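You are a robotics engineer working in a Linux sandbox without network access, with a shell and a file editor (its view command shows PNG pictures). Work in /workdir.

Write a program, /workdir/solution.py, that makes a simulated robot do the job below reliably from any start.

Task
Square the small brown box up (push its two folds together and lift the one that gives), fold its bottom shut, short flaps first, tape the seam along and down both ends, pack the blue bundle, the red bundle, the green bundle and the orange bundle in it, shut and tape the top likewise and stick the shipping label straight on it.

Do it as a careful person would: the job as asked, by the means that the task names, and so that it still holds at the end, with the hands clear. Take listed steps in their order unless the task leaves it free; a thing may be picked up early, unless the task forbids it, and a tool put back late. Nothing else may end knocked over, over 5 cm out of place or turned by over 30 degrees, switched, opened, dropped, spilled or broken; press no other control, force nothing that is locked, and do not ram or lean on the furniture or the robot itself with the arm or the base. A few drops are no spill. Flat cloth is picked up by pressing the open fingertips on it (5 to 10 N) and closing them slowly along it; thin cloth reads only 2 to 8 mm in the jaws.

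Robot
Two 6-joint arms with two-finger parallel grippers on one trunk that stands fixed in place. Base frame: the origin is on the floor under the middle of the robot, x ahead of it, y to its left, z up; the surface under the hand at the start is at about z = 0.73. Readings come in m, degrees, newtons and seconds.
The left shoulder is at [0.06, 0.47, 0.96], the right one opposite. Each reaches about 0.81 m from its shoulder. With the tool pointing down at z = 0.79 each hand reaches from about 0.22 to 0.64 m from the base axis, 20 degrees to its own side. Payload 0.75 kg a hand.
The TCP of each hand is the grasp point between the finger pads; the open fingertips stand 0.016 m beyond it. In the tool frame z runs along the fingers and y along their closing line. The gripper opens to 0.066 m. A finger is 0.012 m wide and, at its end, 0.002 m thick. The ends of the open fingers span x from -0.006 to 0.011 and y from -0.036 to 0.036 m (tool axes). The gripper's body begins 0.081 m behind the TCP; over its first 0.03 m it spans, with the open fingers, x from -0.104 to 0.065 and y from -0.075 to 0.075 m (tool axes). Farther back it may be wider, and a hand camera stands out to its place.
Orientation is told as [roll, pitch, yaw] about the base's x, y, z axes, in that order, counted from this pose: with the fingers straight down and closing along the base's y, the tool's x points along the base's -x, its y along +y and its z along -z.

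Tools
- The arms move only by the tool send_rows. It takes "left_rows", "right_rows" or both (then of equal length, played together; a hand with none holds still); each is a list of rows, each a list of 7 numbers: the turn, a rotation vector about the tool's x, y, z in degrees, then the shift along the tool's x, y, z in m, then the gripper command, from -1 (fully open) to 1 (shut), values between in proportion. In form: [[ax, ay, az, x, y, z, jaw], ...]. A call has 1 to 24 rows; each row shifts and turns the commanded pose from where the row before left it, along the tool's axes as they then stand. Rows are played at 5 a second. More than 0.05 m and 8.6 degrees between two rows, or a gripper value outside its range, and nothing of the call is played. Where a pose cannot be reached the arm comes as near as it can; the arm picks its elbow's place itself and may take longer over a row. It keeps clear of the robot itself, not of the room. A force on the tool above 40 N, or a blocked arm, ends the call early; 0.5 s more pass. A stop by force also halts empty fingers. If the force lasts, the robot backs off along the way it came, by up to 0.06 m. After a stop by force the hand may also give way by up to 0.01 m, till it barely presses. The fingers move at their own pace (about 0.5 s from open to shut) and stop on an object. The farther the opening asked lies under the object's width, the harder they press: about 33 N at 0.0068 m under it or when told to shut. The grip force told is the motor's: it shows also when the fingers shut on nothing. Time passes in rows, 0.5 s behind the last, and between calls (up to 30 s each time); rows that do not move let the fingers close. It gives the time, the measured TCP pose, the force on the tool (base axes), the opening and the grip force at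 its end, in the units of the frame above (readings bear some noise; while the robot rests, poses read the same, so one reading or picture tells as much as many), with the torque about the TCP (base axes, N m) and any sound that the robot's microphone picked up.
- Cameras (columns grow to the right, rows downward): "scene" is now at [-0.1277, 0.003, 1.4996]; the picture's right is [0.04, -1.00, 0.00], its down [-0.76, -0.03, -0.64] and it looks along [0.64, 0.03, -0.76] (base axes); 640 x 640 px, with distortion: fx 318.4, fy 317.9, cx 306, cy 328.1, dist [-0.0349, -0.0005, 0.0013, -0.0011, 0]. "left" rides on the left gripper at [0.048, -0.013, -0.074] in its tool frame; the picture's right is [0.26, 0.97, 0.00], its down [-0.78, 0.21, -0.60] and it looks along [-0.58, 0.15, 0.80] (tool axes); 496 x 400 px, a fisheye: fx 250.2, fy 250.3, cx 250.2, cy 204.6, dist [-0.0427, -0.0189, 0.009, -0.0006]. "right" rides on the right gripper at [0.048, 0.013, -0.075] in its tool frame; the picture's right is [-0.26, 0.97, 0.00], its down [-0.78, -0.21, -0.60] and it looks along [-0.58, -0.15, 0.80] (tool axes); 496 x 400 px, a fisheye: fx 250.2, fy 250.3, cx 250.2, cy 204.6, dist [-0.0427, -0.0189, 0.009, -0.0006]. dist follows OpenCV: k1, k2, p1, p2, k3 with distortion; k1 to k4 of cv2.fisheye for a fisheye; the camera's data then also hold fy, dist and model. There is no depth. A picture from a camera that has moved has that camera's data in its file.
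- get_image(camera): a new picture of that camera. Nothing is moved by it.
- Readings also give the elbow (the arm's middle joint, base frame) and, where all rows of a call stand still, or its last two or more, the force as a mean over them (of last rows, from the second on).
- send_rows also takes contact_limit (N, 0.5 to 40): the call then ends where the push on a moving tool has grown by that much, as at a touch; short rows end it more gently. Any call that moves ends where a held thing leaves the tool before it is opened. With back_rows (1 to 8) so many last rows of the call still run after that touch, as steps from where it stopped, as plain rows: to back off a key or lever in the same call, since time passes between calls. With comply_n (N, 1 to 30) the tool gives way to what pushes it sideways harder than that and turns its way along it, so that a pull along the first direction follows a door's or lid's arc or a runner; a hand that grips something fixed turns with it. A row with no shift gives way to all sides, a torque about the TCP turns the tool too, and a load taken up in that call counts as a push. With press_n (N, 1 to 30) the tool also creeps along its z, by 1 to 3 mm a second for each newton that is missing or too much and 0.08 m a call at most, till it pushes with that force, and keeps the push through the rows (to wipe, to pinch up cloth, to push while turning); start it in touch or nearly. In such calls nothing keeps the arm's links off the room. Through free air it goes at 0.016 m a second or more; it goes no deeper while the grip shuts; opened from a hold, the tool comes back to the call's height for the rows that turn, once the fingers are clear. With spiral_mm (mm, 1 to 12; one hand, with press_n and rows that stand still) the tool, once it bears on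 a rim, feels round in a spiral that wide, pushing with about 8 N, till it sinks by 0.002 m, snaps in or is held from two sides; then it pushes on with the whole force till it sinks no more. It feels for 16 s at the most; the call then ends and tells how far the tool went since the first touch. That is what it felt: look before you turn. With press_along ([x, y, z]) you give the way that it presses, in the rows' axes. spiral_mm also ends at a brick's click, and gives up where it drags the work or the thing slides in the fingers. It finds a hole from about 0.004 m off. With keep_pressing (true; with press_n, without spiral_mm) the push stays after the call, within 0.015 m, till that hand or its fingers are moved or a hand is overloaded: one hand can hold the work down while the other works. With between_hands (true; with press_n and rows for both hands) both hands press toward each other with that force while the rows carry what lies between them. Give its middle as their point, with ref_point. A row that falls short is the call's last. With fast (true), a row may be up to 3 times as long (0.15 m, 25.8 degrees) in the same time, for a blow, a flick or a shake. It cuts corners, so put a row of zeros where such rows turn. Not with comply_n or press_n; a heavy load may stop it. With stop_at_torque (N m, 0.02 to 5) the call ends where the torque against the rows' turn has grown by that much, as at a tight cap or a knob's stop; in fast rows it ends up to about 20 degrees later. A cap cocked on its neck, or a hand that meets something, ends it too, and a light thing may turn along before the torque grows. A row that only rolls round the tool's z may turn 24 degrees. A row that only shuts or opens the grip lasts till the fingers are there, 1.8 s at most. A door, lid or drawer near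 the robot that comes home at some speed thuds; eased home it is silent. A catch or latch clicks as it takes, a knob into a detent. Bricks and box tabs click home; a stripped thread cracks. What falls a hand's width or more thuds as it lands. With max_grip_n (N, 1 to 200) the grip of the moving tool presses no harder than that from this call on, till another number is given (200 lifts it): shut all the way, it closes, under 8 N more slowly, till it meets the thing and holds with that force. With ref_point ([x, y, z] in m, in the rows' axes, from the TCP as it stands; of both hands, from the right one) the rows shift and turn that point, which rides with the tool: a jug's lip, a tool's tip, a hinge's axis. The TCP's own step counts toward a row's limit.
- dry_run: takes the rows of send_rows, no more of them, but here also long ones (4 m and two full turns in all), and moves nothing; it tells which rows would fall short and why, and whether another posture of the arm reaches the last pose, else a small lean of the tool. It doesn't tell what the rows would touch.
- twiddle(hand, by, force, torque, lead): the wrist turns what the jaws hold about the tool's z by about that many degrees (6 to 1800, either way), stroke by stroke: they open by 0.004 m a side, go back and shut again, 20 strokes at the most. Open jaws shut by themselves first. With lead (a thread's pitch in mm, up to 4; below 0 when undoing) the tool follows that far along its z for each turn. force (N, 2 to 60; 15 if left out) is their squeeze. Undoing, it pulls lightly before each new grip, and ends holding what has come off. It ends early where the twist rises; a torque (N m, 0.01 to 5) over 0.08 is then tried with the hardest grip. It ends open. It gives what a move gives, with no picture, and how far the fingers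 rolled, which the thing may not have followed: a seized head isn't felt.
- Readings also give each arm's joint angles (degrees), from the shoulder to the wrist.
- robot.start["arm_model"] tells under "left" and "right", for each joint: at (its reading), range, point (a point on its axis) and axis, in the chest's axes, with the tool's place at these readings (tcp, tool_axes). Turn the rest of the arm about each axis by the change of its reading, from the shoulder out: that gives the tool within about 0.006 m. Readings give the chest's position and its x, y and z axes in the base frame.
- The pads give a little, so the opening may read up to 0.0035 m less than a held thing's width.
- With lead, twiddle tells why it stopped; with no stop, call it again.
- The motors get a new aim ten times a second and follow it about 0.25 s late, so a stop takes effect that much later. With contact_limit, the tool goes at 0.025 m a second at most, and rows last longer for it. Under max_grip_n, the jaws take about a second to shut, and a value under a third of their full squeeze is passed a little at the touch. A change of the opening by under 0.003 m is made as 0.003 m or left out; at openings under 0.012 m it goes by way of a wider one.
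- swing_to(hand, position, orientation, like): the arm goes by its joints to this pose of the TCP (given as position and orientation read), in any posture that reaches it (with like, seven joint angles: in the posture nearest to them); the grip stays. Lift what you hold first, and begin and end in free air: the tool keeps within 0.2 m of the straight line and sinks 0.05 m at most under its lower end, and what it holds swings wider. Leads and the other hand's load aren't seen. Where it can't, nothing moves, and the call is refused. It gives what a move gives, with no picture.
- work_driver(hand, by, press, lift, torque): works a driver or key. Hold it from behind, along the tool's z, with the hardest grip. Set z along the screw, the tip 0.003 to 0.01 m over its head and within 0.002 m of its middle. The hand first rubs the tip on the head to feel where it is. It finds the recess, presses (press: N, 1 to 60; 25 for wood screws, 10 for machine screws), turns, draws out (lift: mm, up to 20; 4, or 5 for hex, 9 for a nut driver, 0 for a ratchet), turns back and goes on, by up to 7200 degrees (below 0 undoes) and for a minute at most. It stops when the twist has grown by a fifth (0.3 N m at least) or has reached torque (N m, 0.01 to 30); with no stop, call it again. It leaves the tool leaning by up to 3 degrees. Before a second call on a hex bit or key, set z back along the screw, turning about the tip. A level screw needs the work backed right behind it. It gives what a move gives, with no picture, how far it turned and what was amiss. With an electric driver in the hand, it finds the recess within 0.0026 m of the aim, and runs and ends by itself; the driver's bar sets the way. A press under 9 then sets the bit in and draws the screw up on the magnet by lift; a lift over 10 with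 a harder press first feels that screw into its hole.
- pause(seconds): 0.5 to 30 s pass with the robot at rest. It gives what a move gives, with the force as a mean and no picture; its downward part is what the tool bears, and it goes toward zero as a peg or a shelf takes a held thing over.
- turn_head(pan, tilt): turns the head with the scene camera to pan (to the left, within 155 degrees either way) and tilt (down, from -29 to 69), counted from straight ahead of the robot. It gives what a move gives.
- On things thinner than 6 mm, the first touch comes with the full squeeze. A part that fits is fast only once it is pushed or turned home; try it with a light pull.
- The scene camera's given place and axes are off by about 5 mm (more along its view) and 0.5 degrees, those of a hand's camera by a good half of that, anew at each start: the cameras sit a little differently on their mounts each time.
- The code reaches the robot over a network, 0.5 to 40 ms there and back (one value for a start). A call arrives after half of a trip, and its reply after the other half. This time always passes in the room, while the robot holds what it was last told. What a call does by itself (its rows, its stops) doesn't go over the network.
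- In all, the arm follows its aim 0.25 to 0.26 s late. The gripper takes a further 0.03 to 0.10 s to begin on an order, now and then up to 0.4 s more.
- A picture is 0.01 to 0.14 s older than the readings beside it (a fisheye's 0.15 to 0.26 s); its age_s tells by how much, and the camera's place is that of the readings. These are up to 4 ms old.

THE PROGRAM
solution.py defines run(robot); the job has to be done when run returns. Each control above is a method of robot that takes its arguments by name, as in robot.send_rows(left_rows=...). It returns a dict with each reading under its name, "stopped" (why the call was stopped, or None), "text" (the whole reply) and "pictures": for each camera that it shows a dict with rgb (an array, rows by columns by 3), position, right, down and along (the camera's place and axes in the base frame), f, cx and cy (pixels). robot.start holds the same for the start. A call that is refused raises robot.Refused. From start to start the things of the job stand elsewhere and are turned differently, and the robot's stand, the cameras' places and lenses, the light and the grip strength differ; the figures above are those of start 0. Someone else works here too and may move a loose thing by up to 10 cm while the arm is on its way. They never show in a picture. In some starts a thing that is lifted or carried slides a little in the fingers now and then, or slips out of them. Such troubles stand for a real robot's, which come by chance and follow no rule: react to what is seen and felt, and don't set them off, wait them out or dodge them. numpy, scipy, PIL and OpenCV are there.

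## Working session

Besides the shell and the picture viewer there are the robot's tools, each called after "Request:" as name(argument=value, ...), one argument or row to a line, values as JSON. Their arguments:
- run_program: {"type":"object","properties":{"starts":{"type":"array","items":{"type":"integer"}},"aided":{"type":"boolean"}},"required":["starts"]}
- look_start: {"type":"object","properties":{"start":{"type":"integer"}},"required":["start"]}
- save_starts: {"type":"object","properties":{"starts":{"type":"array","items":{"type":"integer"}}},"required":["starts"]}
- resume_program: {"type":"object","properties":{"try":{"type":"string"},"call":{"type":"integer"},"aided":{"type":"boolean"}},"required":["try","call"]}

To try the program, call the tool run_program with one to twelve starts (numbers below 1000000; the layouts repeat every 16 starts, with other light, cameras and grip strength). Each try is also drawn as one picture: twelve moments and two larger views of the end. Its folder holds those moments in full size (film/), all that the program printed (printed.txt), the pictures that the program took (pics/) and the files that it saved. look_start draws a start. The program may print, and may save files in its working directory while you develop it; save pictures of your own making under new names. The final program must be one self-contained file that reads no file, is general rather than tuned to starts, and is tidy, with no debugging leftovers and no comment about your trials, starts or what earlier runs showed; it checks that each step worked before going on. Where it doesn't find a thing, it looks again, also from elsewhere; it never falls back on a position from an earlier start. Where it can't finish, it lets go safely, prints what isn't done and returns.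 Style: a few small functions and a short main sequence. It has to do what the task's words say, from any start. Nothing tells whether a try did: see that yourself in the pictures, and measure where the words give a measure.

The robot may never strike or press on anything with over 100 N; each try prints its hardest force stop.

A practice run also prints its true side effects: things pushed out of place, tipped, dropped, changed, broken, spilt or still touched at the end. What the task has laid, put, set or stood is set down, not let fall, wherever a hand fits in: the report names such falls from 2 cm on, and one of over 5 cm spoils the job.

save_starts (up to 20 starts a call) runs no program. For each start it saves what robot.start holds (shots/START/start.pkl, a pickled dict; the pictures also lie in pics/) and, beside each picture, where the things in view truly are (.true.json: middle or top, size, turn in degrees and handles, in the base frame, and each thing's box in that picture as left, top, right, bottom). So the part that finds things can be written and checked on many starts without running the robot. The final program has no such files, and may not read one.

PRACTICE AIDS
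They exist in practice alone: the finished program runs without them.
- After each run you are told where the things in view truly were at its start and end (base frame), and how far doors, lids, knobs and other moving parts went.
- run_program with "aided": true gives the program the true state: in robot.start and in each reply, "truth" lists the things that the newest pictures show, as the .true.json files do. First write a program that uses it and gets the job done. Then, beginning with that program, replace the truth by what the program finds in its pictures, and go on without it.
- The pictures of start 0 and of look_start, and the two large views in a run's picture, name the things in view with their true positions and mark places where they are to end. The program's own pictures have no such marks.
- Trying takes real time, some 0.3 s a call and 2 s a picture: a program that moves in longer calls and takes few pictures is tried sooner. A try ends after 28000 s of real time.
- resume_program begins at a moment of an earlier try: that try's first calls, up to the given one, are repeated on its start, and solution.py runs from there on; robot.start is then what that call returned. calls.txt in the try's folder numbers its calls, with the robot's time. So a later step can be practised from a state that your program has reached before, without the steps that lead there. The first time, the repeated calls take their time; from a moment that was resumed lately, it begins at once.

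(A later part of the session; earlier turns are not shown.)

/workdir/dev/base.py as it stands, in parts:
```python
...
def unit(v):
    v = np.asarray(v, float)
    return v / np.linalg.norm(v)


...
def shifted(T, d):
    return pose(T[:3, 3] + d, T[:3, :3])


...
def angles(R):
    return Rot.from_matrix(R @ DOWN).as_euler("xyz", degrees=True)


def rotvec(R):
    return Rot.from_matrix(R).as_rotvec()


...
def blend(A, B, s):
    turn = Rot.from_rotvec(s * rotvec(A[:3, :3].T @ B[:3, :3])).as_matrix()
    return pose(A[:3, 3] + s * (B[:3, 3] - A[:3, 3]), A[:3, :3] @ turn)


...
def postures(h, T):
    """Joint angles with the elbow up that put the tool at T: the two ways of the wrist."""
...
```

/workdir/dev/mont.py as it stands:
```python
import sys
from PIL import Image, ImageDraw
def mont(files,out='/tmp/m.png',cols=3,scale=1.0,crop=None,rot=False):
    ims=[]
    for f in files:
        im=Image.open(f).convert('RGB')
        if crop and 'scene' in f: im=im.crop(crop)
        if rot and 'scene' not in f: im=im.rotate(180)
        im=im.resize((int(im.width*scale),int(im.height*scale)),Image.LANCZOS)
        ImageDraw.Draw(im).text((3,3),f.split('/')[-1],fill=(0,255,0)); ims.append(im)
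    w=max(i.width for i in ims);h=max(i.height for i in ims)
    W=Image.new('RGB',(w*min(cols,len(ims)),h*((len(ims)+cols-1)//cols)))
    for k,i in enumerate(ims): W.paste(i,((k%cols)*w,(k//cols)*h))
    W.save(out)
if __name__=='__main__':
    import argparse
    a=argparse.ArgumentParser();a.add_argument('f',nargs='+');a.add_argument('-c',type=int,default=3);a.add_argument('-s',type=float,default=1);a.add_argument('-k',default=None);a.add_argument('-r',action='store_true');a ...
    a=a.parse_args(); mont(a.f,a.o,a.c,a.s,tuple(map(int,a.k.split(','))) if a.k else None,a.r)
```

```bash
cd /workdir; df -h . | tail -1; cat > dev/motion.py <<'EOF'


class Rig:
    """The robot with the poses that its hands were last told."""

    def __init__(self, robot):
        self.robot = robot
        self.read = dict(robot.start)
        self.told = {h: self.pose(h) for h in HANDS}
        self.jaw = {h: -1.0 for h in HANDS}

    def call(self, name, **args):
        reply = getattr(self.robot, name)(**args)
        if name != "dry_run":
            self.read.update(reply)
        return reply

    def pose(self, h):
        return pose(self.read[h + "_position"], rpy(self.read[h + "_orientation"]))

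    def joints(self, h):
        return np.delete(self.read[h + "_joint angles"], 2)

    def force(self, h):
        return np.array(self.read[h + "_contact_force"])

    def opening(self, h):
        return self.read[h + "_opening"]

    def picture(self, camera):
        return self.call("get_image", camera=camera)["pictures"][camera]

    def play(self, paths, **options):
        """Sends one row for each pose of the paths; tells why it stopped, if it did."""
        count = max(len(p) for p in paths.values())
        for first in range(0, count, 24):
            args = {}
            for h, path in paths.items():
                rows = []
                for i in range(first, min(first + 24, count)):
                    T = path[min(i, len(path) - 1)]
                    step = inv(self.told[h]) @ T
                    rows.append([*map(float, np.degrees(rotvec(step[:3, :3]))), *map(float, step[:3, 3]), float(self.jaw[h])])
                    self.told[h] = T
                args[h + "_rows"] = rows
            stopped = self.call("send_rows", **args, **options)["stopped"]
            if stopped:
                for h in paths:
                    self.told[h] = self.pose(h)
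                return stopped
        return None

    def move(self, speed=0.2, spin=40.0, options=None, **ways):
        """Takes the hands through their waypoints together."""
        ways = {h: [self.told[h]] + (list(w) if isinstance(w, list) else [w]) for h, w in ways.items()}
        legs = max(len(w) for w in ways.values()) - 1
        ways = {h: w + [w[-1]] * (legs + 1 - len(w)) for h, w in ways.items()}
        cost = [max(max(d / speed, a / spin) for d, a in (gap(w[i], w[i + 1]) for w in ways.values())) for i in range(legs)]
        clock = np.concatenate([[0], np.cumsum(np.maximum(cost, 1e-6))])
        count = max(1, int(np.ceil(clock[-1] * 5)))
        where = np.interp(np.linspace(0, clock[-1], count + 1)[1:], clock, np.arange(legs + 1))
        leg = np.minimum(where.astype(int), legs - 1)
        return self.play({h: [blend(w[i], w[i + 1], s - i) for i, s in zip(leg, where)] for h, w in ways.items()}, **(options or {}))

    def grip(self, h, jaw, **options):
        self.jaw[h] = jaw
        self.play({h: [self.told[h]] * 2}, **options)
        return self.opening(h)
EOF
cat > dev/devtools.py <<'EOF'

import pickle, os, time
np.set_printoptions(precision=4, suppress=True, linewidth=200)
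LOG = []
_call = Rig.call
def _logged(self, name, **args):
    reply = _call(self, name, **args)
    self.n = getattr(self, 'n', 0) + 1
    entry = dict(n=self.n, name=name, args=args, told={h: self.told[h].copy() for h in HANDS}, jaw=dict(self.jaw),
                 read={k: v for k, v in self.read.items() if k not in ('pictures', 'arm_model')}, mem=pickle.dumps(getattr(self, 'mem', None)))
    if name == 'get_image':
        entry['pic'] = reply['pictures'][args['camera']]; entry['camera'] = args['camera']
        self.last_pic = self.n
    with open('log.pkl', 'ab') as f: pickle.dump(entry, f)
    if reply['stopped']: print('   STOP', self.n, reply['stopped'])
    return reply
Rig.call = _logged
def show(r, tag='', hands=HANDS):
    for h in hands:
        T = r.pose(h)
        print(f"[{getattr(r,'n',0)}] {tag} {h[0]} t={r.read['time_s']} p={T[:3,3]} o={np.round(angles(T[:3,:3]),1)} lag={np.round((r.told[h][:3,3]-T[:3,3])*1000,1)} F={r.force(h)} open={r.opening(h)} q={r.joints(h)}")
def truth(r, look='scene'):
    if look: r.picture(look)
    return {t['name'].replace('small brown box ', ''): t for t in r.read.get('truth', [])}
def brief(t):
    print('   truth', {k.replace(' flap','').replace('bottom','b').replace('top','t'): v['now'] for k, v in t.items() if 'now' in v}, [(v['centre'], v['yaw'], v.get('tilt')) for k, v in t.items() if k == 'small brown box'])
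def P(p, o=(0, 0, 0)): return pose(p, rpy(o))
EOF
cat > dev/build.sh <<'EOF'
#!/bin/bash
# usage: build.sh part1 part2 ... (names in dev/)
cd /workdir/dev; cat $(for p in "$@"; do echo $p.py; done) > ../solution.py; python3 -m py_compile ../solution.py
EOF
chmod +x dev/build.sh
cat > dev/e2.py <<'EOF'
def run(robot):
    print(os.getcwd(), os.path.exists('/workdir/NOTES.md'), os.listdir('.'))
    t0=time.time()
    r = Rig(robot)
    rng=np.random.default_rng(1)
    r.move(left=P([0.3,0.4,1.1]), right=P([0.3,-0.4,1.1]))
    r.picture('scene')
    for h in HANDS:
        s=SIDE[h]; n=0
        while n<16:
            p=np.array([rng.uniform(0.28,0.5),-s*rng.uniform(-0.05,0.3),rng.uniform(0.88,1.02)])
            R=rpy([s*rng.uniform(-15,50),rng.uniform(-40,30),s*rng.uniform(-50,110)])
            T=pose(p,R); c=at(T,[0.048,0,-0.074]); a=R@[-0.58,-0.15*s,0.8]
            if a@unit(np.array([0.45,-0.06,0.74])-c)<0.9: continue
            ok=all(len(postures(h,B)) and abs(postures(h,B)[0][3])<120 and 25<postures(h,B)[0][4]<120 and postures(h,B)[0][2]>25 and abs(postures(h,B)[0][5])<165 for B in [blend(r.told[h],T,k) for k in np.linspace(0.05,1,10)])
            if not ok: continue
            r.move(**{h:T}); r.call('pause',seconds=0.5); r.picture(h); show(r,'cal',[h]); n+=1
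        r.move(**{h:P([0.3,-0.4*s,1.1])})
    h='right'
    r.move(right=[P([0.3,-0.33,0.9]),P([0.3,-0.33,0.78])]); r.grip(h,1); show(r,'above',[h])
    old=r.told[h]
    st=r.move(right=P([0.3,-0.33,0.72]),options=dict(contact_limit=6)); show(r,'touch',[h]); print(r.read['text'][:300])
    r.call('pause',seconds=1); show(r,'pause',[h])
    r.move(right=r.told[h]); show(r,'zero',[h])
    r.move(right=shifted(r.told[h],[0,0,0.04])); show(r,'up',[h])
    r.call('swing_to',hand=h,position=[0.3,-0.33,0.78],orientation=[0,0,0]); r.told[h]=old; show(r,'swing',[h])
    for z in [0.77,0.76,0.755,0.75,0.745,0.74,0.735,0.73,0.725,0.72]:
        r.move(right=P([0.3,-0.33,z])); show(r,f'z{z}',[h])
    r.move(right=P([0.3,-0.33,0.8]))
    print('real',time.time()-t0)
EOF
dev/build.sh base motion devtools e2
```

```text
/dev/vda        252G  1.4G   80G   2% /
```

Request:
run_program(
  starts=[2,15],
)

```text
start 2: the program ran to its end; ended at 132 s after 118 calls; force stops 4, the hardest at 66 N; side effects: none; picture: runs/003_start2/film.png
truly, at the start (base frame, m): small brown box middle [0.446, 0.022, 0.732], turned -90.0 degrees; blue bundle middle [0.331, 0.26, 0.78], turned -88.0 degrees; small brown box inside top [0.391, 0.022, 0.816], turned -90.0 degrees; red bundle middle [0.433, 0.305, 0.78], turned 116.0 degrees; green bundle middle [0.531, 0.269, 0.78], turned -101.0 degrees; orange bundle middle [0.657, 0.312, 0.78], turned -161.0 degrees; shipping label middle [0.521, -0.34, 0.805], turned -90.0 degrees; small brown box back bottom flap middle [0.343, -0.142, 0.741], turned to 0.0 degrees (shut 90.0, open 0.0); small brown box back wall middle [0.446, -0.142, 0.741], turned to 178.0 degrees (shut 90.0, open 0.0); small brown box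 front bottom flap middle [0.343, 0.022, 0.732], turned to 0.0 degrees (shut 90.0, open 0.0); small brown box left bottom flap middle [0.347, 0.05, 0.739], turned to 0.0 degrees (shut 90.0, open 0.0); small brown box left wall middle [0.446, 0.05, 0.739], turned to 2.0 degrees (shut 90.0, open 0.0); small brown box back top flap middle [0.549, -0.142, 0.741], turned to 0.0 degrees (shut 90.0, open 0.0); small brown box front top flap middle [0.549, 0.022, 0.732], turned to 0.0 degrees (shut 90.0, open 0.0); small brown box left top flap middle [0.545, 0.05, 0.739], turned to 0.0 degrees (shut 90.0, open 0.0); label feeder middle [0.547, -0.34, 0.767], turned -90.0 degrees
truly, at the end (base frame, m): small brown box middle [0.446, 0.022, 0.732], turned -90.0 degrees; blue bundle middle [0.331, 0.26, 0.78], turned -88.0 degrees; small brown box inside top [0.391, 0.022, 0.816], turned -90.0 degrees; red bundle middle [0.433, 0.305, 0.78], turned 116.0 degrees; green bundle middle [0.531, 0.269, 0.78], turned -101.0 degrees; orange bundle middle [0.657, 0.312, 0.78], turned -161.0 degrees; shipping label middle [0.521, -0.34, 0.805], turned -90.0 degrees; small brown box right bottom flap middle [0.347, -0.17, 0.735], turned to -0.0 degrees (shut 90.0, open 0.0); small brown box back bottom flap middle [0.343, -0.142, 0.741], turned to 0.0 degrees (shut 90.0, open 0.0); red tape gun middle [0.45, -0.493, 0.759], turned 5.0 degrees; small brown box back wall middle [0.446, -0.142, 0.741], turned to 178.0 degrees (shut 90.0, open 0.0); label feeder middle [0.547, -0.34, 0.767], turned -90.0 degrees; small brown box back top flap middle [0.549, -0.142, 0.741], turned to 0.0 degrees (shut 90.0, open 0.0); small brown box front bottom flap middle [0.343, 0.022, 0.732], turned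 to 0.0 degrees (shut 90.0, open 0.0); small brown box left bottom flap middle [0.347, 0.05, 0.739], turned to 0.0 degrees (shut 90.0, open 0.0); small brown box left wall middle [0.446, 0.05, 0.739], turned to 2.0 degrees (shut 90.0, open 0.0)
truly, parts that move: small brown box back bottom flap turns from 90 (shut) to 0 (open) degrees: 0 at the start, 0 to 0 on the way, 0 at the end; small brown box back wall turns from 90 (shut) to 0 (open) degrees: 178 at the start, 178 to 178 on the way, 178 at the end; small brown box front bottom flap turns from 90 (shut) to 0 (open) degrees: 0 at the start, 0 to 0 on the way, 0 at the end; small brown box left bottom flap turns from 90 (shut) to 0 (open) degrees: 0 at the start, 0 to 0 on the way, 0 at the end; small brown box left wall turns from 90 (shut) to 0 (open) degrees: 2 at the start, 2 to 2 on the way, 2 at the end; small brown box back top flap turns from 90 (shut) to 0 (open) degrees: 0 at the start, 0 to 0 on the way, 0 at the end; small brown box front top flap turns from 90 (shut) to 0 (open) degrees: 0 at the start, 0 to 0 on the way, 0 at the end; small brown box left top flap turns from 90 (shut) to 0 (open) degrees: 0 at the start, 0 to 0 on the way, 0 at the end
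-0.2] lag=[1.7 0.2 3.1] F=[ 2.6 -0.2 -3.8] open=0.0 q=[ 30.3  12.6 136.3   1.1  31.2  29.6]
[107] swing r t=122.7 p=[ 0.2997 -0.3301  0.7797] o=[-0.1  0.1  0. ] lag=[0.3 0.1 0.3] F=[1.  1.7 2.4] open=0.0 q=[ 30.3  13.2 136.4  -0.1  30.6  30.4]
[108] z0.77 r t=123.4 p=[ 0.2989 -0.3303  0.7696] o=[-0.2  0.2 -0.1] lag=[1.1 0.3 0.4] F=[0.3 0.3 2.5] open=0.0 q=[ 30.3  15.2 136.6  -0.1  28.5  30.4]
[109] z0.76 r t=124.2 p=[ 0.2989 -0.3304  0.7596] o=[-0.2  0.2 -0.1] lag=[1.1 0.4 0.4] F=[1.1 1.6 3.7] open=0.0 q=[ 30.3  17.3 136.6   0.   26.5  30.4]
[110] z0.755 r t=124.9 p=[ 0.2986 -0.3305  0.7542] o=[-0.2  0.3 -0.1] lag=[1.4 0.5 0.8] F=[-1.   1.1  2.1] open=0.0 q=[ 30.3  18.4 136.7   0.   25.4  30.4]
[111] z0.75 r t=125.7 p=[ 0.2979 -0.3309  0.7487] o=[-0.3  0.5 -0.1] lag=[2.1 0.9 1.3] F=[-1.2 -0.1  2.8] open=0.0 q=[ 30.3  19.5 136.7   0.   24.4  30.4]
[112] z0.745 r t=126.4 p=[ 0.2979 -0.3311  0.7462] o=[-0.3  0.4 -0.1] lag=[ 2.1  1.1 -1.2] F=[-2.4 -1.6 13.3] open=0.0 q=[ 30.3  20.  136.7   0.   23.8  30.4]
[113] z0.74 r t=127.2 p=[ 0.2981 -0.3312  0.7459] o=[-0.3  0.4 -0.1] lag=[ 1.9  1.2 -5.9] F=[-6.3 -3.9 34.2] open=0.0 q=[ 30.3  20.1 136.7   0.   23.7  30.4]
   STOP 114 stopped in row 1 (right hand): the force on the tool passed its limit at 66 N (the readings are from after the stop); the commanded pose is now the measured one
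[114] z0.735 r t=128.1 p=[ 0.2981 -0.3316  0.746 ] o=[-0.6  0.5 -0.3] lag=[0. 0. 0.] F=[-5.8 -2.6 19.4] open=0.0 q=[ 30.3  20.1 136.5  -0.5  24.2  31. ]
   STOP 115 stopped in row 1 (right hand): the force on the tool passed its limit at 48 N (the readings are from after the stop); the commanded pose is now the measured one
[115] z0.73 r t=129.1 p=[ 0.2982 -0.3316  0.7461] o=[-0.3  0.6 -0.1] lag=[0. 0. 0.] F=[-3.2 -0.5  5.5] open=0.0 q=[ 30.1  20.1 136.6   0.1  24.1  30.1]
   STOP 116 stopped in row 1 (right hand): the force on the tool passed its limit at 53 N (the readings are from after the stop); the commanded pose is now the measured one
[116] z0.725 r t=130.0 p=[ 0.2981 -0.3317  0.7461] o=[-0.5  0.5 -0.1] lag=[0. 0. 0.] F=[-0.8 -0.9  6. ] open=0.0 q=[ 30.3  20.1 136.5  -0.4  24.2  30.7]
   STOP 117 stopped in row 1 (right hand): the force on the tool passed its limit at 50 N (the readings are from after the stop); the commanded pose is now the measured one
[117] z0.72 r t=130.9 p=[ 0.2981 -0.3317  0.7461] o=[-0.5  0.5 -0.1] lag=[0. 0. 0.] F=[-1.3 -1.6  6.1] open=0.0 q=[ 30.3  20.1 136.5  -0.4  24.2  30.7]
real 79.3809757232666

start 15: the program ran to its end; ended at 130 s after 118 calls; force stops 4, the hardest at 58 N; side effects: none; picture: runs/003_start15/film.png
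truly, at the start (base frame, m): small brown box middle [0.446, 0.022, 0.732], turned -90.0 degrees; blue bundle middle [0.291, 0.351, 0.78], turned -101.0 degrees; small brown box inside top [0.391, 0.022, 0.816], turned -90.0 degrees; red bundle middle [0.411, 0.281, 0.78], turned -86.0 degrees; green bundle middle [0.484, 0.33, 0.78], turned -79.0 degrees; orange bundle middle [0.586, 0.354, 0.78], turned 112.0 degrees; shipping label middle [0.521, -0.34, 0.805], turned -90.0 degrees; small brown box left bottom flap middle [0.347, 0.05, 0.739], turned to 0.0 degrees (shut 90.0, open 0.0); small brown box front bottom flap middle [0.343, 0.022, 0.732], turned to 0.0 degrees (shut 90.0, open 0.0); small brown box left wall middle [0.446, 0.05, 0.739], turned to 2.0 degrees (shut 90.0, open 0.0); small brown box back bottom flap middle [0.343, -0.142, 0.741], turned to 0.0 degrees (shut 90.0, open 0.0); small brown box back wall middle [0.446, -0.142, 0.741], turned to 178.0 degrees (shut 90.0, open 0.0); small brown box left top flap middle [0.545, 0.05, 0.739], turned to 0.0 degrees (shut 90.0, open 0.0); small brown box front top flap middle [0.549, 0.022, 0.732], turned to 0.0 degrees (shut 90.0, open 0.0); small brown box back top flap middle [0.549, -0.142, 0.741], turned to 0.0 degrees (shut 90.0, open 0.0); leaflet middle [0.735, -0.06, 0.863], turned -90.0 degrees
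truly, at the end (base frame, m): small brown box middle [0.446, 0.022, 0.732], turned -90.0 degrees; blue bundle middle [0.291, 0.351, 0.78], turned -101.0 degrees; small brown box inside top [0.391, 0.022, 0.816], turned -90.0 degrees; red bundle middle [0.411, 0.281, 0.78], turned -86.0 degrees; green bundle middle [0.484, 0.33, 0.78], turned -79.0 degrees; orange bundle middle [0.586, 0.354, 0.78], turned 112.0 degrees; shipping label middle [0.521, -0.34, 0.805], turned -90.0 degrees; small brown box right bottom flap middle [0.347, -0.17, 0.735], turned to -0.0 degrees (shut 90.0, open 0.0); small brown box back bottom flap middle [0.343, -0.142, 0.741], turned to 0.0 degrees (shut 90.0, open 0.0); red tape gun middle [0.45, -0.493, 0.759], turned 5.0 degrees; small brown box back wall middle [0.446, -0.142, 0.741], turned to 178.0 degrees (shut 90.0, open 0.0); label feeder middle [0.547, -0.34, 0.767], turned -90.0 degrees; small brown box back top flap middle [0.549, -0.142, 0.741], turned to 0.0 degrees (shut 90.0, open 0.0); small brown box front bottom flap middle [0.343, 0.022, 0.732], turned to 0.0 degrees (shut 90.0, open 0.0); small brown box left bottom flap middle [0.347, 0.05, 0.739], turned to 0.0 degrees (shut 90.0, open 0.0); small brown box left wall middle [0.446, 0.05, 0.739], turned to 2.0 degrees (shut 90.0, open 0.0)
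truly, parts that move: small brown box left bottom flap turns from 90 (shut) to 0 (open) degrees: 0 at the start, 0 to 0 on the way, 0 at the end; small brown box front bottom flap turns from 90 (shut) to 0 (open) degrees: 0 at the start, 0 to 0 on the way, 0 at the end; small brown box left wall turns from 90 (shut) to 0 (open) degrees: 2 at the start, 2 to 2 on the way, 2 at the end; small brown box back bottom flap turns from 90 (shut) to 0 (open) degrees: 0 at the start, 0 to 0 on the way, 0 at the end; small brown box back wall turns from 90 (shut) to 0 (open) degrees: 178 at the start, 178 to 178 on the way, 178 at the end; small brown box left top flap turns from 90 (shut) to 0 (open) degrees: 0 at the start, 0 to 0 on the way, 0 at the end; small brown box front top flap turns from 90 (shut) to 0 (open) degrees: 0 at the start, 0 to 0 on the way, 0 at the end; small brown box back top flap turns from 90 (shut) to 0 (open) degrees: 0 at the start, 0 to 0 on the way, 0 at the end
[ 0.6  0.4 -0. ] lag=[2.9 1.3 4.1] F=[ 2.5  1.3 -5.1] open=0.0 q=[ 30.2  12.6 136.7   1.5  30.8  28.8]
[107] swing r t=121.3 p=[ 0.2976 -0.331   0.7791] o=[-0.1  0.5  0.1] lag=[2.4 1.  0.9] F=[-0.8 -0.7  2. ] open=0.0 q=[ 30.2  13.3 136.7   0.4  30.6  29.7]
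[108] z0.77 r t=122.1 p=[ 0.2984 -0.3307  0.7683] o=[-0.1  0.4  0.1] lag=[1.6 0.7 1.7] F=[0.1 0.4 3.3] open=0.0 q=[ 30.2  15.5 136.7   0.4  28.3  29.7]
[109] z0.76 r t=122.8 p=[ 0.2991 -0.3304  0.7588] o=[0.  0.3 0. ] lag=[0.9 0.4 1.2] F=[ 0.4 -0.4  2.6] open=0.0 q=[ 30.2  17.4 136.7   0.4  26.2  29.8]
[110] z0.755 r t=123.5 p=[ 0.2985 -0.3305  0.7532] o=[0.  0.4 0. ] lag=[1.5 0.5 1.8] F=[0.9 0.3 2.4] open=0.0 q=[ 30.2  18.5 136.7   0.4  25.1  29.8]
[111] z0.75 r t=124.2 p=[ 0.2981 -0.3308  0.7489] o=[-0.1  0.4  0. ] lag=[1.9 0.8 1.1] F=[ 0.8 -1.1  3.3] open=0.0 q=[ 30.2  19.5 136.7   0.4  24.3  29.8]
[112] z0.745 r t=125.0 p=[ 0.2982 -0.3309  0.7458] o=[-0.1  0.3  0.1] lag=[ 1.8  0.9 -0.8] F=[-1.5 -0.1 11.6] open=0.0 q=[ 30.2  20.1 136.7   0.4  23.6  29.8]
[113] z0.74 r t=125.7 p=[ 0.2984 -0.331   0.7456] o=[0.  0.3 0.1] lag=[ 1.6  1.  -5.6] F=[-5.9 -2.1 28.7] open=0.0 q=[ 30.2  20.1 136.7   0.4  23.5  29.7]
   STOP 114 stopped in row 1 (right hand): the force on the tool passed its limit at 47 N (the readings are from after the stop); the commanded pose is now the measured one
[114] z0.735 r t=126.6 p=[ 0.2986 -0.3326  0.746 ] o=[ 0.   0.5 -0.3] lag=[0. 0. 0.] F=[-2.  -2.2  5.5] open=0.0 q=[ 29.7  20.  136.8   0.8  23.7  29.2]
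   STOP 115 stopped in row 1 (right hand): the force on the tool passed its limit at 58 N (the readings are from after the stop); the commanded pose is now the measured one
[115] z0.73 r t=127.6 p=[ 0.2987 -0.3321  0.7459] o=[-0.2  0.3 -0.3] lag=[0. 0. 0.] F=[-3.1 -2.   6. ] open=0.0 q=[ 30.   20.  136.8   0.   23.6  30.3]
   STOP 116 stopped in row 1 (right hand): the force on the tool passed its limit at 56 N (the readings are from after the stop); the commanded pose is now the measured one
[116] z0.725 r t=128.5 p=[ 0.2988 -0.3323  0.7459] o=[-0.2  0.4 -0.5] lag=[0. 0. 0.] F=[0.6 0.6 8.5] open=0.0 q=[ 30.   20.1 136.7   0.   23.7  30.5]
   STOP 117 stopped in row 1 (right hand): the force on the tool passed its limit at 54 N (the readings are from after the stop); the commanded pose is now the measured one
[117] z0.72 r t=129.4 p=[ 0.2988 -0.3323  0.7459] o=[-0.3  0.4 -0.9] lag=[0. 0. 0.] F=[0.6 0.8 7.6] open=0.0 q=[ 30.1  20.1 136.6  -0.2  23.8  31. ]
real 78.72395253181458
```

```bash
cd /workdir; head -1 runs/003_start2/printed.txt; grep -n -E "above|touch|pause|zero|up|stopped" runs/003_start2/printed.txt | head -12 | cut -c1-260; grep cal runs/003_start2/printed.txt | cut -c1-200 | sed -n '1,6p;17,22p'; ls runs/003_start2;  python3 dev/mont.py $(ls runs/003_start2/pics/*left.png | sed -n '2,7p') $(ls runs/003_start2/pics/*right.png | sed -n '2,7p') -r -s 0.8 -c 4
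```

```text
/workdir/runs/003_start2 True ['.link', 'solution.py', 'printed.txt', 'pics']
34:[102] above r t=116.2 p=[ 0.301  -0.3271  0.7833] o=[ 0.6 -0.1 -0.3] lag=[-1.  -2.9 -3.3] F=[-1.6 -1.9  1.7] open=0.0 q=[ 30.3  12.6 136.3   1.   30.7  29.7]
35:   STOP 103 stopped in row 2 (right hand): the force on the tool changed by as much as was asked; the commanded pose now lies on the row's line, as far along as the tool got
36:[103] touch r t=118.7 p=[ 0.3009 -0.3276  0.7465] o=[ 0.5  0.1 -0.6] lag=[0. 0. 0.] F=[-0.7 -1.4  0.6] open=0.0 q=[ 30.2  20.2 136.3   1.3  23.4  29.6]
46:[104] pause r t=120.2 p=[ 0.3018 -0.3269  0.7465] o=[ 0.7 -0.2 -0.5] lag=[-0.9 -0.7  0. ] F=[ 0.9 -1.8  1. ] open=0.0 q=[ 30.3  20.2 136.3   1.3  23.1  29.6]
47:[105] zero r t=121.0 p=[ 0.3018 -0.3269  0.7465] o=[ 0.7 -0.2 -0.5] lag=[-0.9 -0.7  0. ] F=[1.1 0.1 2.1] open=0.0 q=[ 30.3  20.2 136.3   1.3  23.1  29.6]
48:[106] up r t=121.9 p=[ 0.2992 -0.3278  0.7834] o=[ 0.4  0.3 -0.2] lag=[1.7 0.2 3.1] F=[ 2.6 -0.2 -3.8] open=0.0 q=[ 30.3  12.6 136.3   1.1  31.2  29.6]
56:   STOP 114 stopped in row 1 (right hand): the force on the tool passed its limit at 66 N (the readings are from after the stop); the commanded pose is now the measured one
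58:   STOP 115 stopped in row 1 (right hand): the force on the tool passed its limit at 48 N (the readings are from after the stop); the commanded pose is now the measured one
60:   STOP 116 stopped in row 1 (right hand): the force on the tool passed its limit at 53 N (the readings are from after the stop); the commanded pose is now the measured one
62:   STOP 117 stopped in row 1 (right hand): the force on the tool passed its limit at 50 N (the readings are from after the stop); the commanded pose is now the measured one
[5] cal l t=5.4 p=[0.3892 0.2811 0.9019] o=[-46.7 -18.1 -17.9] lag=[ 3.4  1.6 -1.7] F=[-4.9 -0.3  1.4] open=0.066 q=[  6.4  11.9 122.2  60.7  60.  -58.5]
[8] cal l t=9.0 p=[0.491  0.2056 0.9559] o=[  -3.8  -28.6 -104.3] lag=[ 0.6 -1.9 -0.1] F=[-10.9   4.   -1.1] open=0.066 q=[ 20.6  30.7  70.2  29.1  81.3 -89.8]
[11] cal l t=11.9 p=[0.2902 0.1353 0.9443] o=[ 11.3   5.1 -86.9] lag=[-1.5 -0.3  0. ] F=[ 1.5 -1.3  0.8] open=0.066 q=[ 61.5  12.   97.8 -13.1  70.4 -21.5]
[14] cal l t=15.9 p=[ 0.32   -0.0214  0.9973] o=[-39.8  21.5 -25.8] lag=[ 2.1 -0.1  2.4] F=[-9.   9.3 -1.8] open=0.066 q=[47.6 41.4 49.8 44.4 90.6 29.3]
[17] cal l t=18.4 p=[ 0.3443 -0.0471  0.9577] o=[-30.5  18.8   5. ] lag=[-4.  -0.4 12.7] F=[  9.  -10.3   0.5] open=0.066 q=[51.2 37.7 60.  33.6 68.  52.3]
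[20] cal l t=21.6 p=[0.3278 0.1719 0.9907] o=[-47.1 -29.3 -27.8] lag=[-0.5  1.9  2. ] F=[ 5.9 -3.4  0.3] open=0.066 q=[ 26.4  -1.6 122.1  64.5  55.  -52.1]
[54] cal r t=62.8 p=[ 0.3398 -0.1441  0.9589] o=[ 17.5 -10.3  41.8] lag=[ 1.2  1.5 -0.9] F=[-4.4 -4.1 -0.5] open=0.066 q=[ 41.2   9.6  99.7  20.1  62.1 -10.3]
[57] cal r t=65.0 p=[ 0.3233 -0.0368  0.9506] o=[19.1 -6.6 36.7] lag=[-0.   1.6 -1.4] F=[-4.4 -6.8 -2.3] open=0.066 q=[52.2 23.5 80.6 18.3 65.5  8.2]
[60] cal r t=67.8 p=[ 0.327  -0.2192  0.9181] o=[44.8 -3.9 -1.1] lag=[-0.1 -3.3  0.8] F=[ 5.8  2.4 -2. ] open=0.066 q=[ 23.4  -0.9 133.   64.3  43.6 -24.6]
[63] cal r t=69.8 p=[ 0.3826 -0.1762  0.935 ] o=[ 49.8 -11.3  -2.7] lag=[ 2.3  2.4 -1.2] F=[-4.3 -2.7  1.5] open=0.066 q=[ 26.2   6.2 123.2  73.1  39.5 -32. ]
[66] cal r t=72.9 p=[ 0.2994 -0.0268  1.0197] o=[ 32.5  20.7 -41.7] lag=[ 0.8  3.3 -0.9] F=[-3.7 -5.7 -1.6] open=0.066 q=[56.7  7.1 97.  19.1 41.4 94. ]
[69] cal r t=76.5 p=[ 0.3393 -0.0863  0.9604] o=[ -4.1 -21.   16.4] lag=[-1.9 -0.7 -5.7] F=[ 0.4 -0.4  1.2] open=0.066 q=[ 61.2  16.5  89.8 -19.9  62.8  53. ]
calls.txt
film
film.png
log.pkl
pics
printed.txt
solution.py
```

View /tmp/m.png

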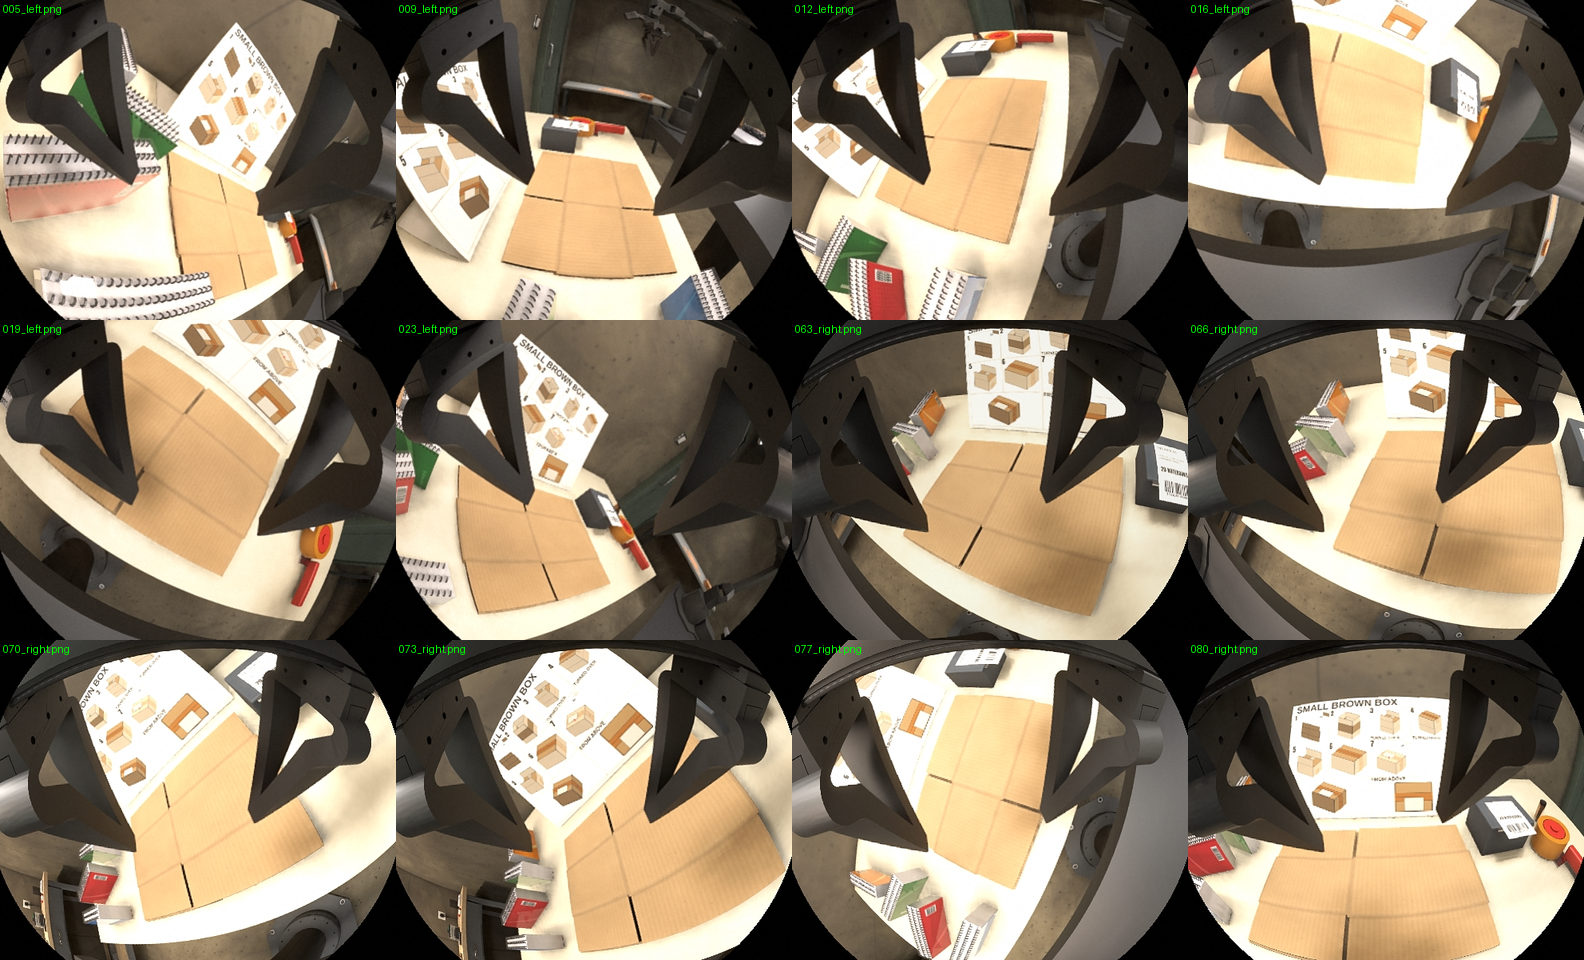

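```bash
cd /workdir; cat > dev/cam.py <<'EOF'


class View:
    """A picture with its camera."""

    def __init__(self, shot, place=None):
        self.rgb = shot["rgb"]
        self.fisheye = shot["model"] == "fisheye"
        self.K = np.array([[shot["f"], 0, shot["cx"]], [0, shot["fy"], shot["cy"]], [0, 0, 1]])
        self.dist = np.array(shot["dist"], float)
        axes = Rot.from_matrix(np.column_stack([shot["right"], shot["down"], shot["along"]])).as_matrix()
        self.T = pose(shot["position"], axes) if place is None else place

    def pixels(self, points, T=None):
        c = at(inv(self.T if T is None else T), points)
        k = self.dist
        if self.fisheye:
            r = np.hypot(c[..., 0], c[..., 1]) + 1e-12
            t = np.minimum(np.arctan2(r, c[..., 2]), 1.45)
            s = t * (1 + k[0] * t ** 2 + k[1] * t ** 4 + k[2] * t ** 6 + k[3] * t ** 8) / r
            x, y = c[..., 0] * s, c[..., 1] * s
        else:
            depth = np.maximum(c[..., 2], 0.5 * np.hypot(c[..., 0], c[..., 1]))
            u, v = c[..., 0] / depth, c[..., 1] / depth
            r = u * u + v * v
            s = 1 + k[0] * r + k[1] * r * r + k[4] * r ** 3
            x = u * s + 2 * k[2] * u * v + k[3] * (r + 2 * u * u)
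            y = v * s + k[2] * (r + 2 * v * v) + 2 * k[3] * u * v
        return np.stack([x * self.K[0, 0] + self.K[0, 2], y * self.K[1, 1] + self.K[1, 2]], -1)

    def rays(self, pixels):
        undistort = cv2.fisheye.undistortPoints if self.fisheye else cv2.undistortPoints
        flat = undistort(np.asarray(pixels, float).reshape(-1, 1, 2), self.K, self.dist).reshape(-1, 2)
        d = np.column_stack([flat, np.ones(len(flat))]) @ self.T[:3, :3].T
        return d / np.linalg.norm(d, axis=1, keepdims=True)

    def on_plane(self, pixels, point, normal=Z):
        d, o = self.rays(pixels), self.T[:3, 3]
        return o + d * (np.dot(np.asarray(point) - o, normal) / (d @ normal))[:, None]
EOF
cat > dev/off.py <<'EOF'
# offline helpers
for _p in ['base','cam']: exec(open(f'/workdir/dev/{_p}.py').read())
import pickle, glob
from PIL import Image
np.set_printoptions(precision=4, suppress=True, linewidth=200)
def load(run):
    f=open(glob.glob(f'/workdir/runs/{run}*/log.pkl')[0],'rb'); L=[]
    while True:
        try: L.append(pickle.load(f))
        except EOFError: return L
def sheet(ims,cols=3,out='/tmp/m.png',scale=1):
    ims=[Image.fromarray(np.ascontiguousarray(i)) for i in ims]
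    ims=[i.resize((int(i.width*scale),int(i.height*scale)),Image.LANCZOS) for i in ims] if scale!=1 else ims
    w=max(i.width for i in ims);h=max(i.height for i in ims)
    W=Image.new('RGB',(w*min(cols,len(ims)),h*((len(ims)+cols-1)//cols)))
    for k,i in enumerate(ims): W.paste(i,((k%cols)*w,(k//cols)*h))
    W.save(out)
def draw(v,segs,im=None,col=(0,255,0),T=None,up=1):
    if im is None: im=cv2.resize(v.rgb,None,fx=up,fy=up,interpolation=cv2.INTER_CUBIC)
    for a,b in segs:
        px=v.pixels(np.linspace(a,b,20),T)
        cv2.polylines(im,[np.round(((px+0.5)*up-0.5)*16).astype(np.int32)],False,col,1,cv2.LINE_AA,4)
    return im
def flat_segs(c):
    x,y=c
    S=[]
    def rect(x0,x1,y0,y1,z): 
        p=[(x+x0,y+y0,z),(x+x1,y+y0,z),(x+x1,y+y1,z),(x+x0,y+y1,z)]
        S.extend((p[i],p[(i+1)%4]) for i in range(4))
    rect(-.143,.143,-.275,-.055,.743); rect(-.139,.139,-.055,.11,.742)
    S.append(((x-.061,y-.275,.743),(x-.061,y-.055,.743))); S.append(((x+.061,y-.275,.743),(x+.061,y-.055,.743)))
    return S
EOF
cat > /tmp/t.py <<'EOF'
exec(open('/workdir/dev/off.py').read())
L=[e for e in load('003_start2') if 'pic' in e]
ims=[draw(View(e['pic']),flat_segs((.446,.022)),up=1)[::-1,::-1] for e in L[2:8]+L[18:24]]
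sheet(ims,4)
EOF
python3 /tmp/t.py
```

```text
(no output)
```

View /tmp/m.png

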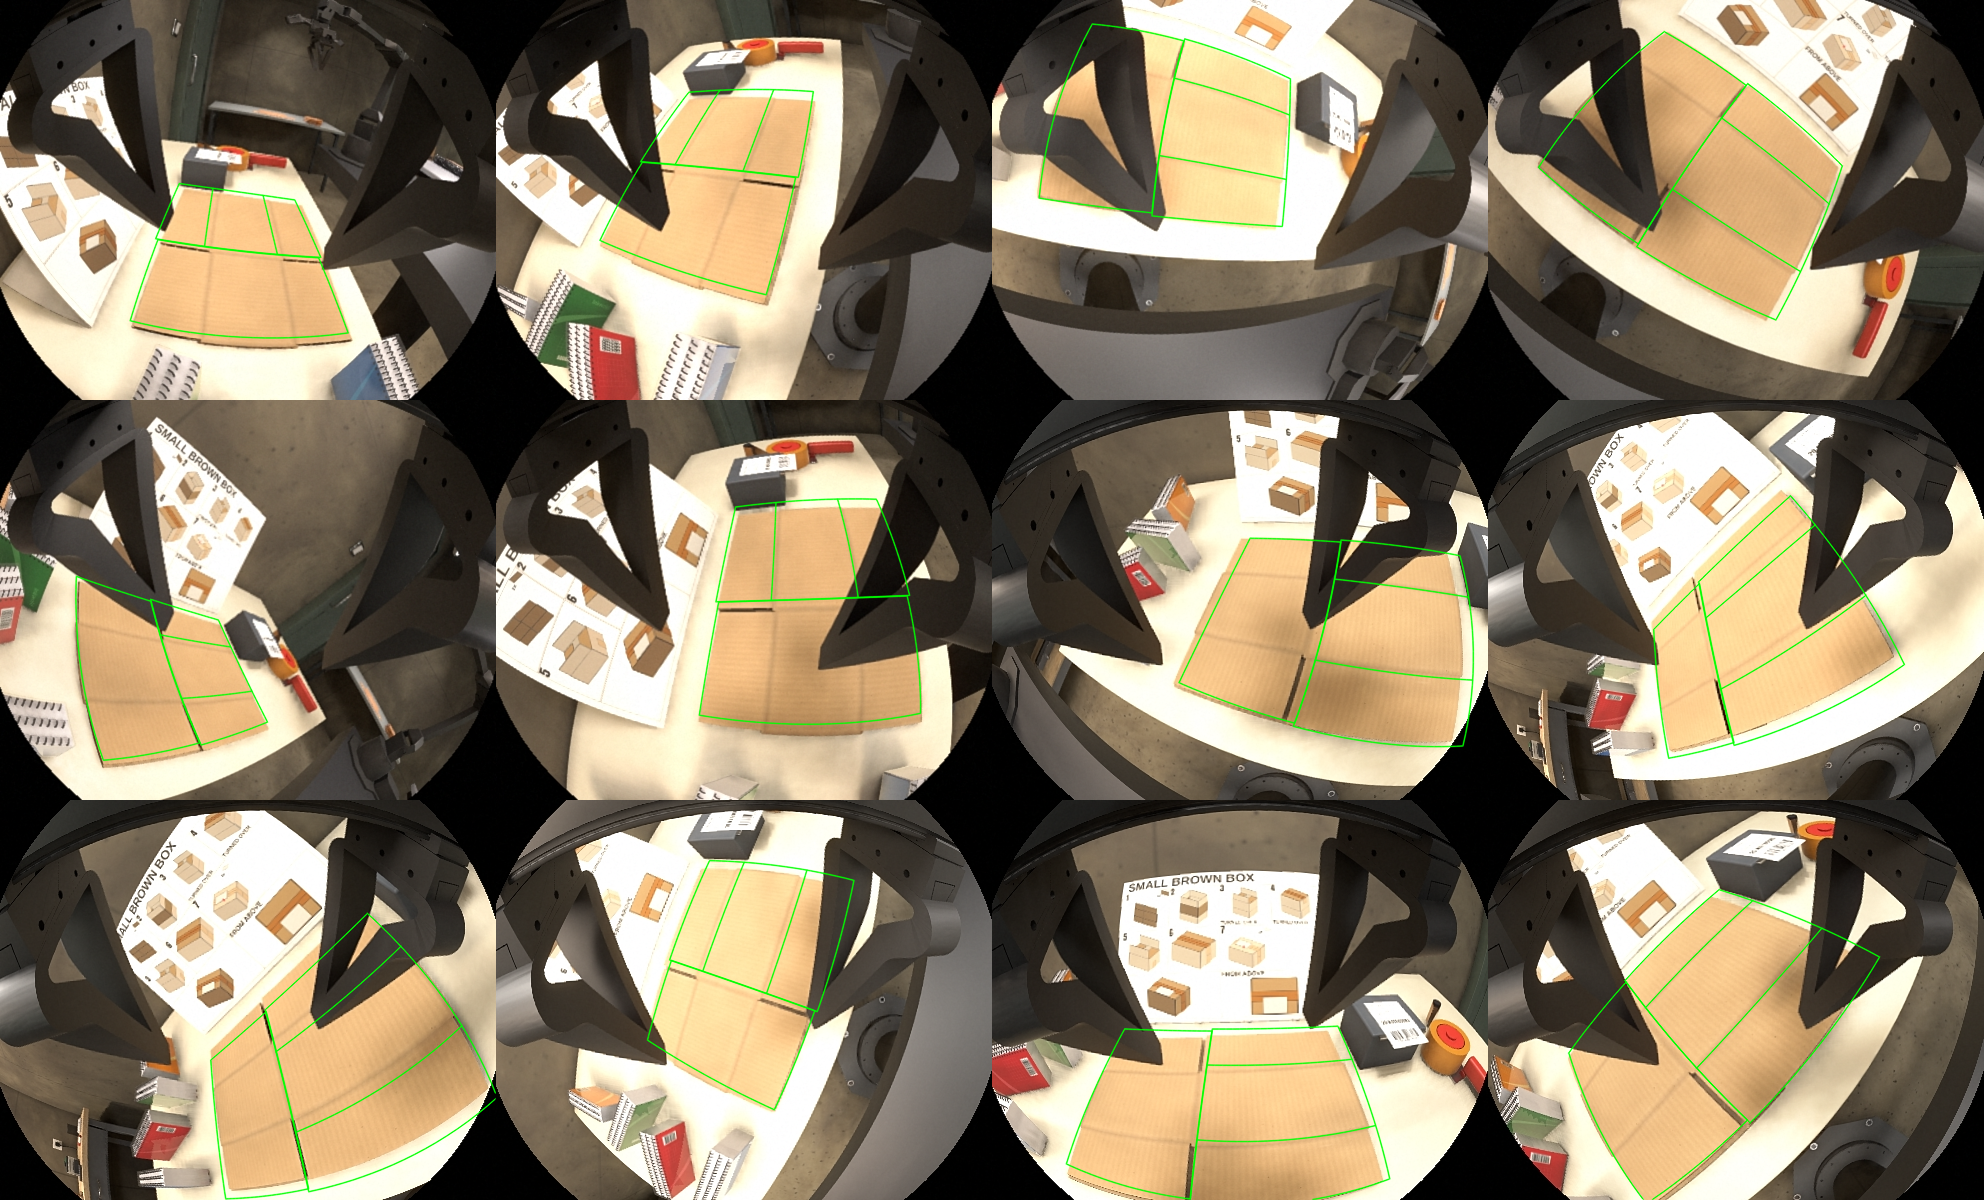

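```bash
cd /workdir; cat >> dev/devtools.py <<'EOF'
import sys, builtins
def print(*a):
    with open('out.txt', 'a') as f: builtins.print(*a, file=f)
def tip(p, R): return pose(np.asarray(p, float) - 0.016 * R[:, 2], R)
def resume(robot, run, n):
    import glob
    r = Rig(robot)
    f = open(glob.glob(f'/workdir/runs/{run}*/log.pkl')[0], 'rb')
    while True:
        e = pickle.load(f)
        with open('log.pkl', 'ab') as g: pickle.dump({k: v for k, v in e.items() if k != 'pic'}, g)
        if e['n'] == n: break
    r.told, r.jaw, r.n, r.mem = e['told'], e['jaw'], n, pickle.loads(e['mem'])
    r.read = {**e['read'], **robot.start}
    if e['read']['stopped']:
        for h in HANDS:
            if h + '_rows' in e['args']: r.told[h] = r.pose(h)
    return r
EOF
cat > dev/e3.py <<'EOF'
def run(robot):
    r = Rig(robot)
    def lean(h,a): 
        s=SIDE[h]; return aim([0,s*np.sin(np.radians(a)),-np.cos(np.radians(a))],x=[0,-s,0])
    x=0.43; yl=0.136; yr=-0.257
    r.move(left=P([0.35,0.3,1.05]), right=P([0.35,-0.3,1.05]))
    r.move(left=tip([x,yl+0.02,0.9],lean('left',0)), right=tip([x,yr-0.02,0.85],lean('right',25)))
    r.move(left=tip([x,yl+0.012,0.76],lean('left',0)), right=tip([x,yr-0.015,0.76],lean('right',25)),speed=0.1); show(r)
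    for h,y,a in (('left',yl+0.012,0),('right',yr-0.015,25)):
        r.move(**{h:tip([x,y,0.722],lean(h,a))},options=dict(contact_limit=5)); show(r,'table',[h])
        r.move(**{h:shifted(r.told[h],[0,0,0.002])})
    for c in ['left','right','scene']: r.picture(c)
    r.move(right=shifted(r.told['right'],[0,0.04,0]),options=dict(contact_limit=6)); show(r,'push')
    for c in ['left','right']: r.picture(c)
    brief(truth(r))
    T0=r.told['right']; 
    for th in [5,10,20,30,45,60]:
        a=np.radians(th)
        r.move(right=shifted(T0,[0,0.165*(1-np.cos(a))+0.004+0.01*np.sin(a),0.155*np.sin(a)]),speed=0.05); show(r,f'th{th}')
        brief(truth(r))
        if th in (10,30): r.picture('right')
EOF
dev/build.sh base motion devtools e3
cat > dev/last.sh <<'EOF'
#!/bin/bash
ls -d /workdir/runs/* | tail -1
EOF
chmod +x dev/last.sh
```

```text
(no output)
```

Request:
run_program(
  starts=[2],
  aided=true,
)

```text
start 2: the program ran to its end; ended at 22 s after 28 calls; force stops 0; side effects: none; picture: runs/004_start2/film.png
truly, at the start (base frame, m): small brown box middle [0.446, 0.022, 0.732], turned -90.0 degrees; blue bundle middle [0.331, 0.26, 0.78], turned -88.0 degrees; small brown box inside top [0.391, 0.022, 0.816], turned -90.0 degrees; red bundle middle [0.433, 0.305, 0.78], turned 116.0 degrees; green bundle middle [0.531, 0.269, 0.78], turned -101.0 degrees; orange bundle middle [0.657, 0.312, 0.78], turned -161.0 degrees; shipping label middle [0.521, -0.34, 0.805], turned -90.0 degrees; small brown box back bottom flap middle [0.343, -0.142, 0.741], turned to 0.0 degrees (shut 90.0, open 0.0); small brown box back wall middle [0.446, -0.142, 0.741], turned to 178.0 degrees (shut 90.0, open 0.0); small brown box front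 bottom flap middle [0.343, 0.022, 0.732], turned to 0.0 degrees (shut 90.0, open 0.0); small brown box left bottom flap middle [0.347, 0.05, 0.739], turned to 0.0 degrees (shut 90.0, open 0.0); small brown box left wall middle [0.446, 0.05, 0.739], turned to 2.0 degrees (shut 90.0, open 0.0); small brown box back top flap middle [0.549, -0.142, 0.741], turned to 0.0 degrees (shut 90.0, open 0.0); small brown box front top flap middle [0.549, 0.022, 0.732], turned to 0.0 degrees (shut 90.0, open 0.0); small brown box left top flap middle [0.545, 0.05, 0.739], turned to 0.0 degrees (shut 90.0, open 0.0); label feeder middle [0.547, -0.34, 0.767], turned -90.0 degrees
truly, at the end (base frame, m): small brown box middle [0.446, 0.022, 0.732], turned -90.0 degrees; blue bundle middle [0.331, 0.26, 0.78], turned -88.0 degrees; small brown box inside top [0.391, 0.022, 0.816], turned -90.0 degrees; red bundle middle [0.433, 0.305, 0.78], turned 116.0 degrees; green bundle middle [0.531, 0.269, 0.78], turned -101.0 degrees; orange bundle middle [0.657, 0.312, 0.78], turned -161.0 degrees; shipping label middle [0.521, -0.34, 0.805], turned -90.0 degrees; small brown box left wall middle [0.446, 0.05, 0.739], turned to 2.0 degrees (shut 90.0, open 0.0); small brown box left bottom flap middle [0.347, 0.05, 0.739], turned to 0.0 degrees (shut 90.0, open 0.0); small brown box left top flap middle [0.545, 0.05, 0.739], turned to 0.0 degrees (shut 90.0, open 0.0); small brown box front bottom flap middle [0.343, 0.022, 0.732], turned to 0.0 degrees (shut 90.0, open 0.0); small brown box front top flap middle [0.549, 0.022, 0.732], turned to 0.0 degrees (shut 90.0, open 0.0); small brown box back wall middle [0.446, -0.142, 0.741], turned to 178.0 degrees (shut 90.0, open 0.0);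 small brown box back bottom flap middle [0.343, -0.142, 0.741], turned to 0.0 degrees (shut 90.0, open 0.0); small brown box back top flap middle [0.549, -0.142, 0.741], turned to 0.0 degrees (shut 90.0, open 0.0); label feeder middle [0.547, -0.34, 0.767], turned -90.0 degrees
truly, parts that move: small brown box back bottom flap turns from 90 (shut) to 0 (open) degrees: 0 at the start, 0 to 0 on the way, 0 at the end; small brown box back wall turns from 90 (shut) to 0 (open) degrees: 178 at the start, 178 to 178 on the way, 178 at the end; small brown box front bottom flap turns from 90 (shut) to 0 (open) degrees: 0 at the start, 0 to 0 on the way, 0 at the end; small brown box left bottom flap turns from 90 (shut) to 0 (open) degrees: 0 at the start, 0 to 0 on the way, 0 at the end; small brown box left wall turns from 90 (shut) to 0 (open) degrees: 2 at the start, 2 to 2 on the way, 2 at the end; small brown box back top flap turns from 90 (shut) to 0 (open) degrees: 0 at the start, 0 to 0 on the way, 0 at the end; small brown box front top flap turns from 90 (shut) to 0 (open) degrees: 0 at the start, 0 to 0 on the way, 0 at the end; small brown box left top flap turns from 90 (shut) to 0 (open) degrees: 0 at the start, 0 to 0 on the way, 0 at the end
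```

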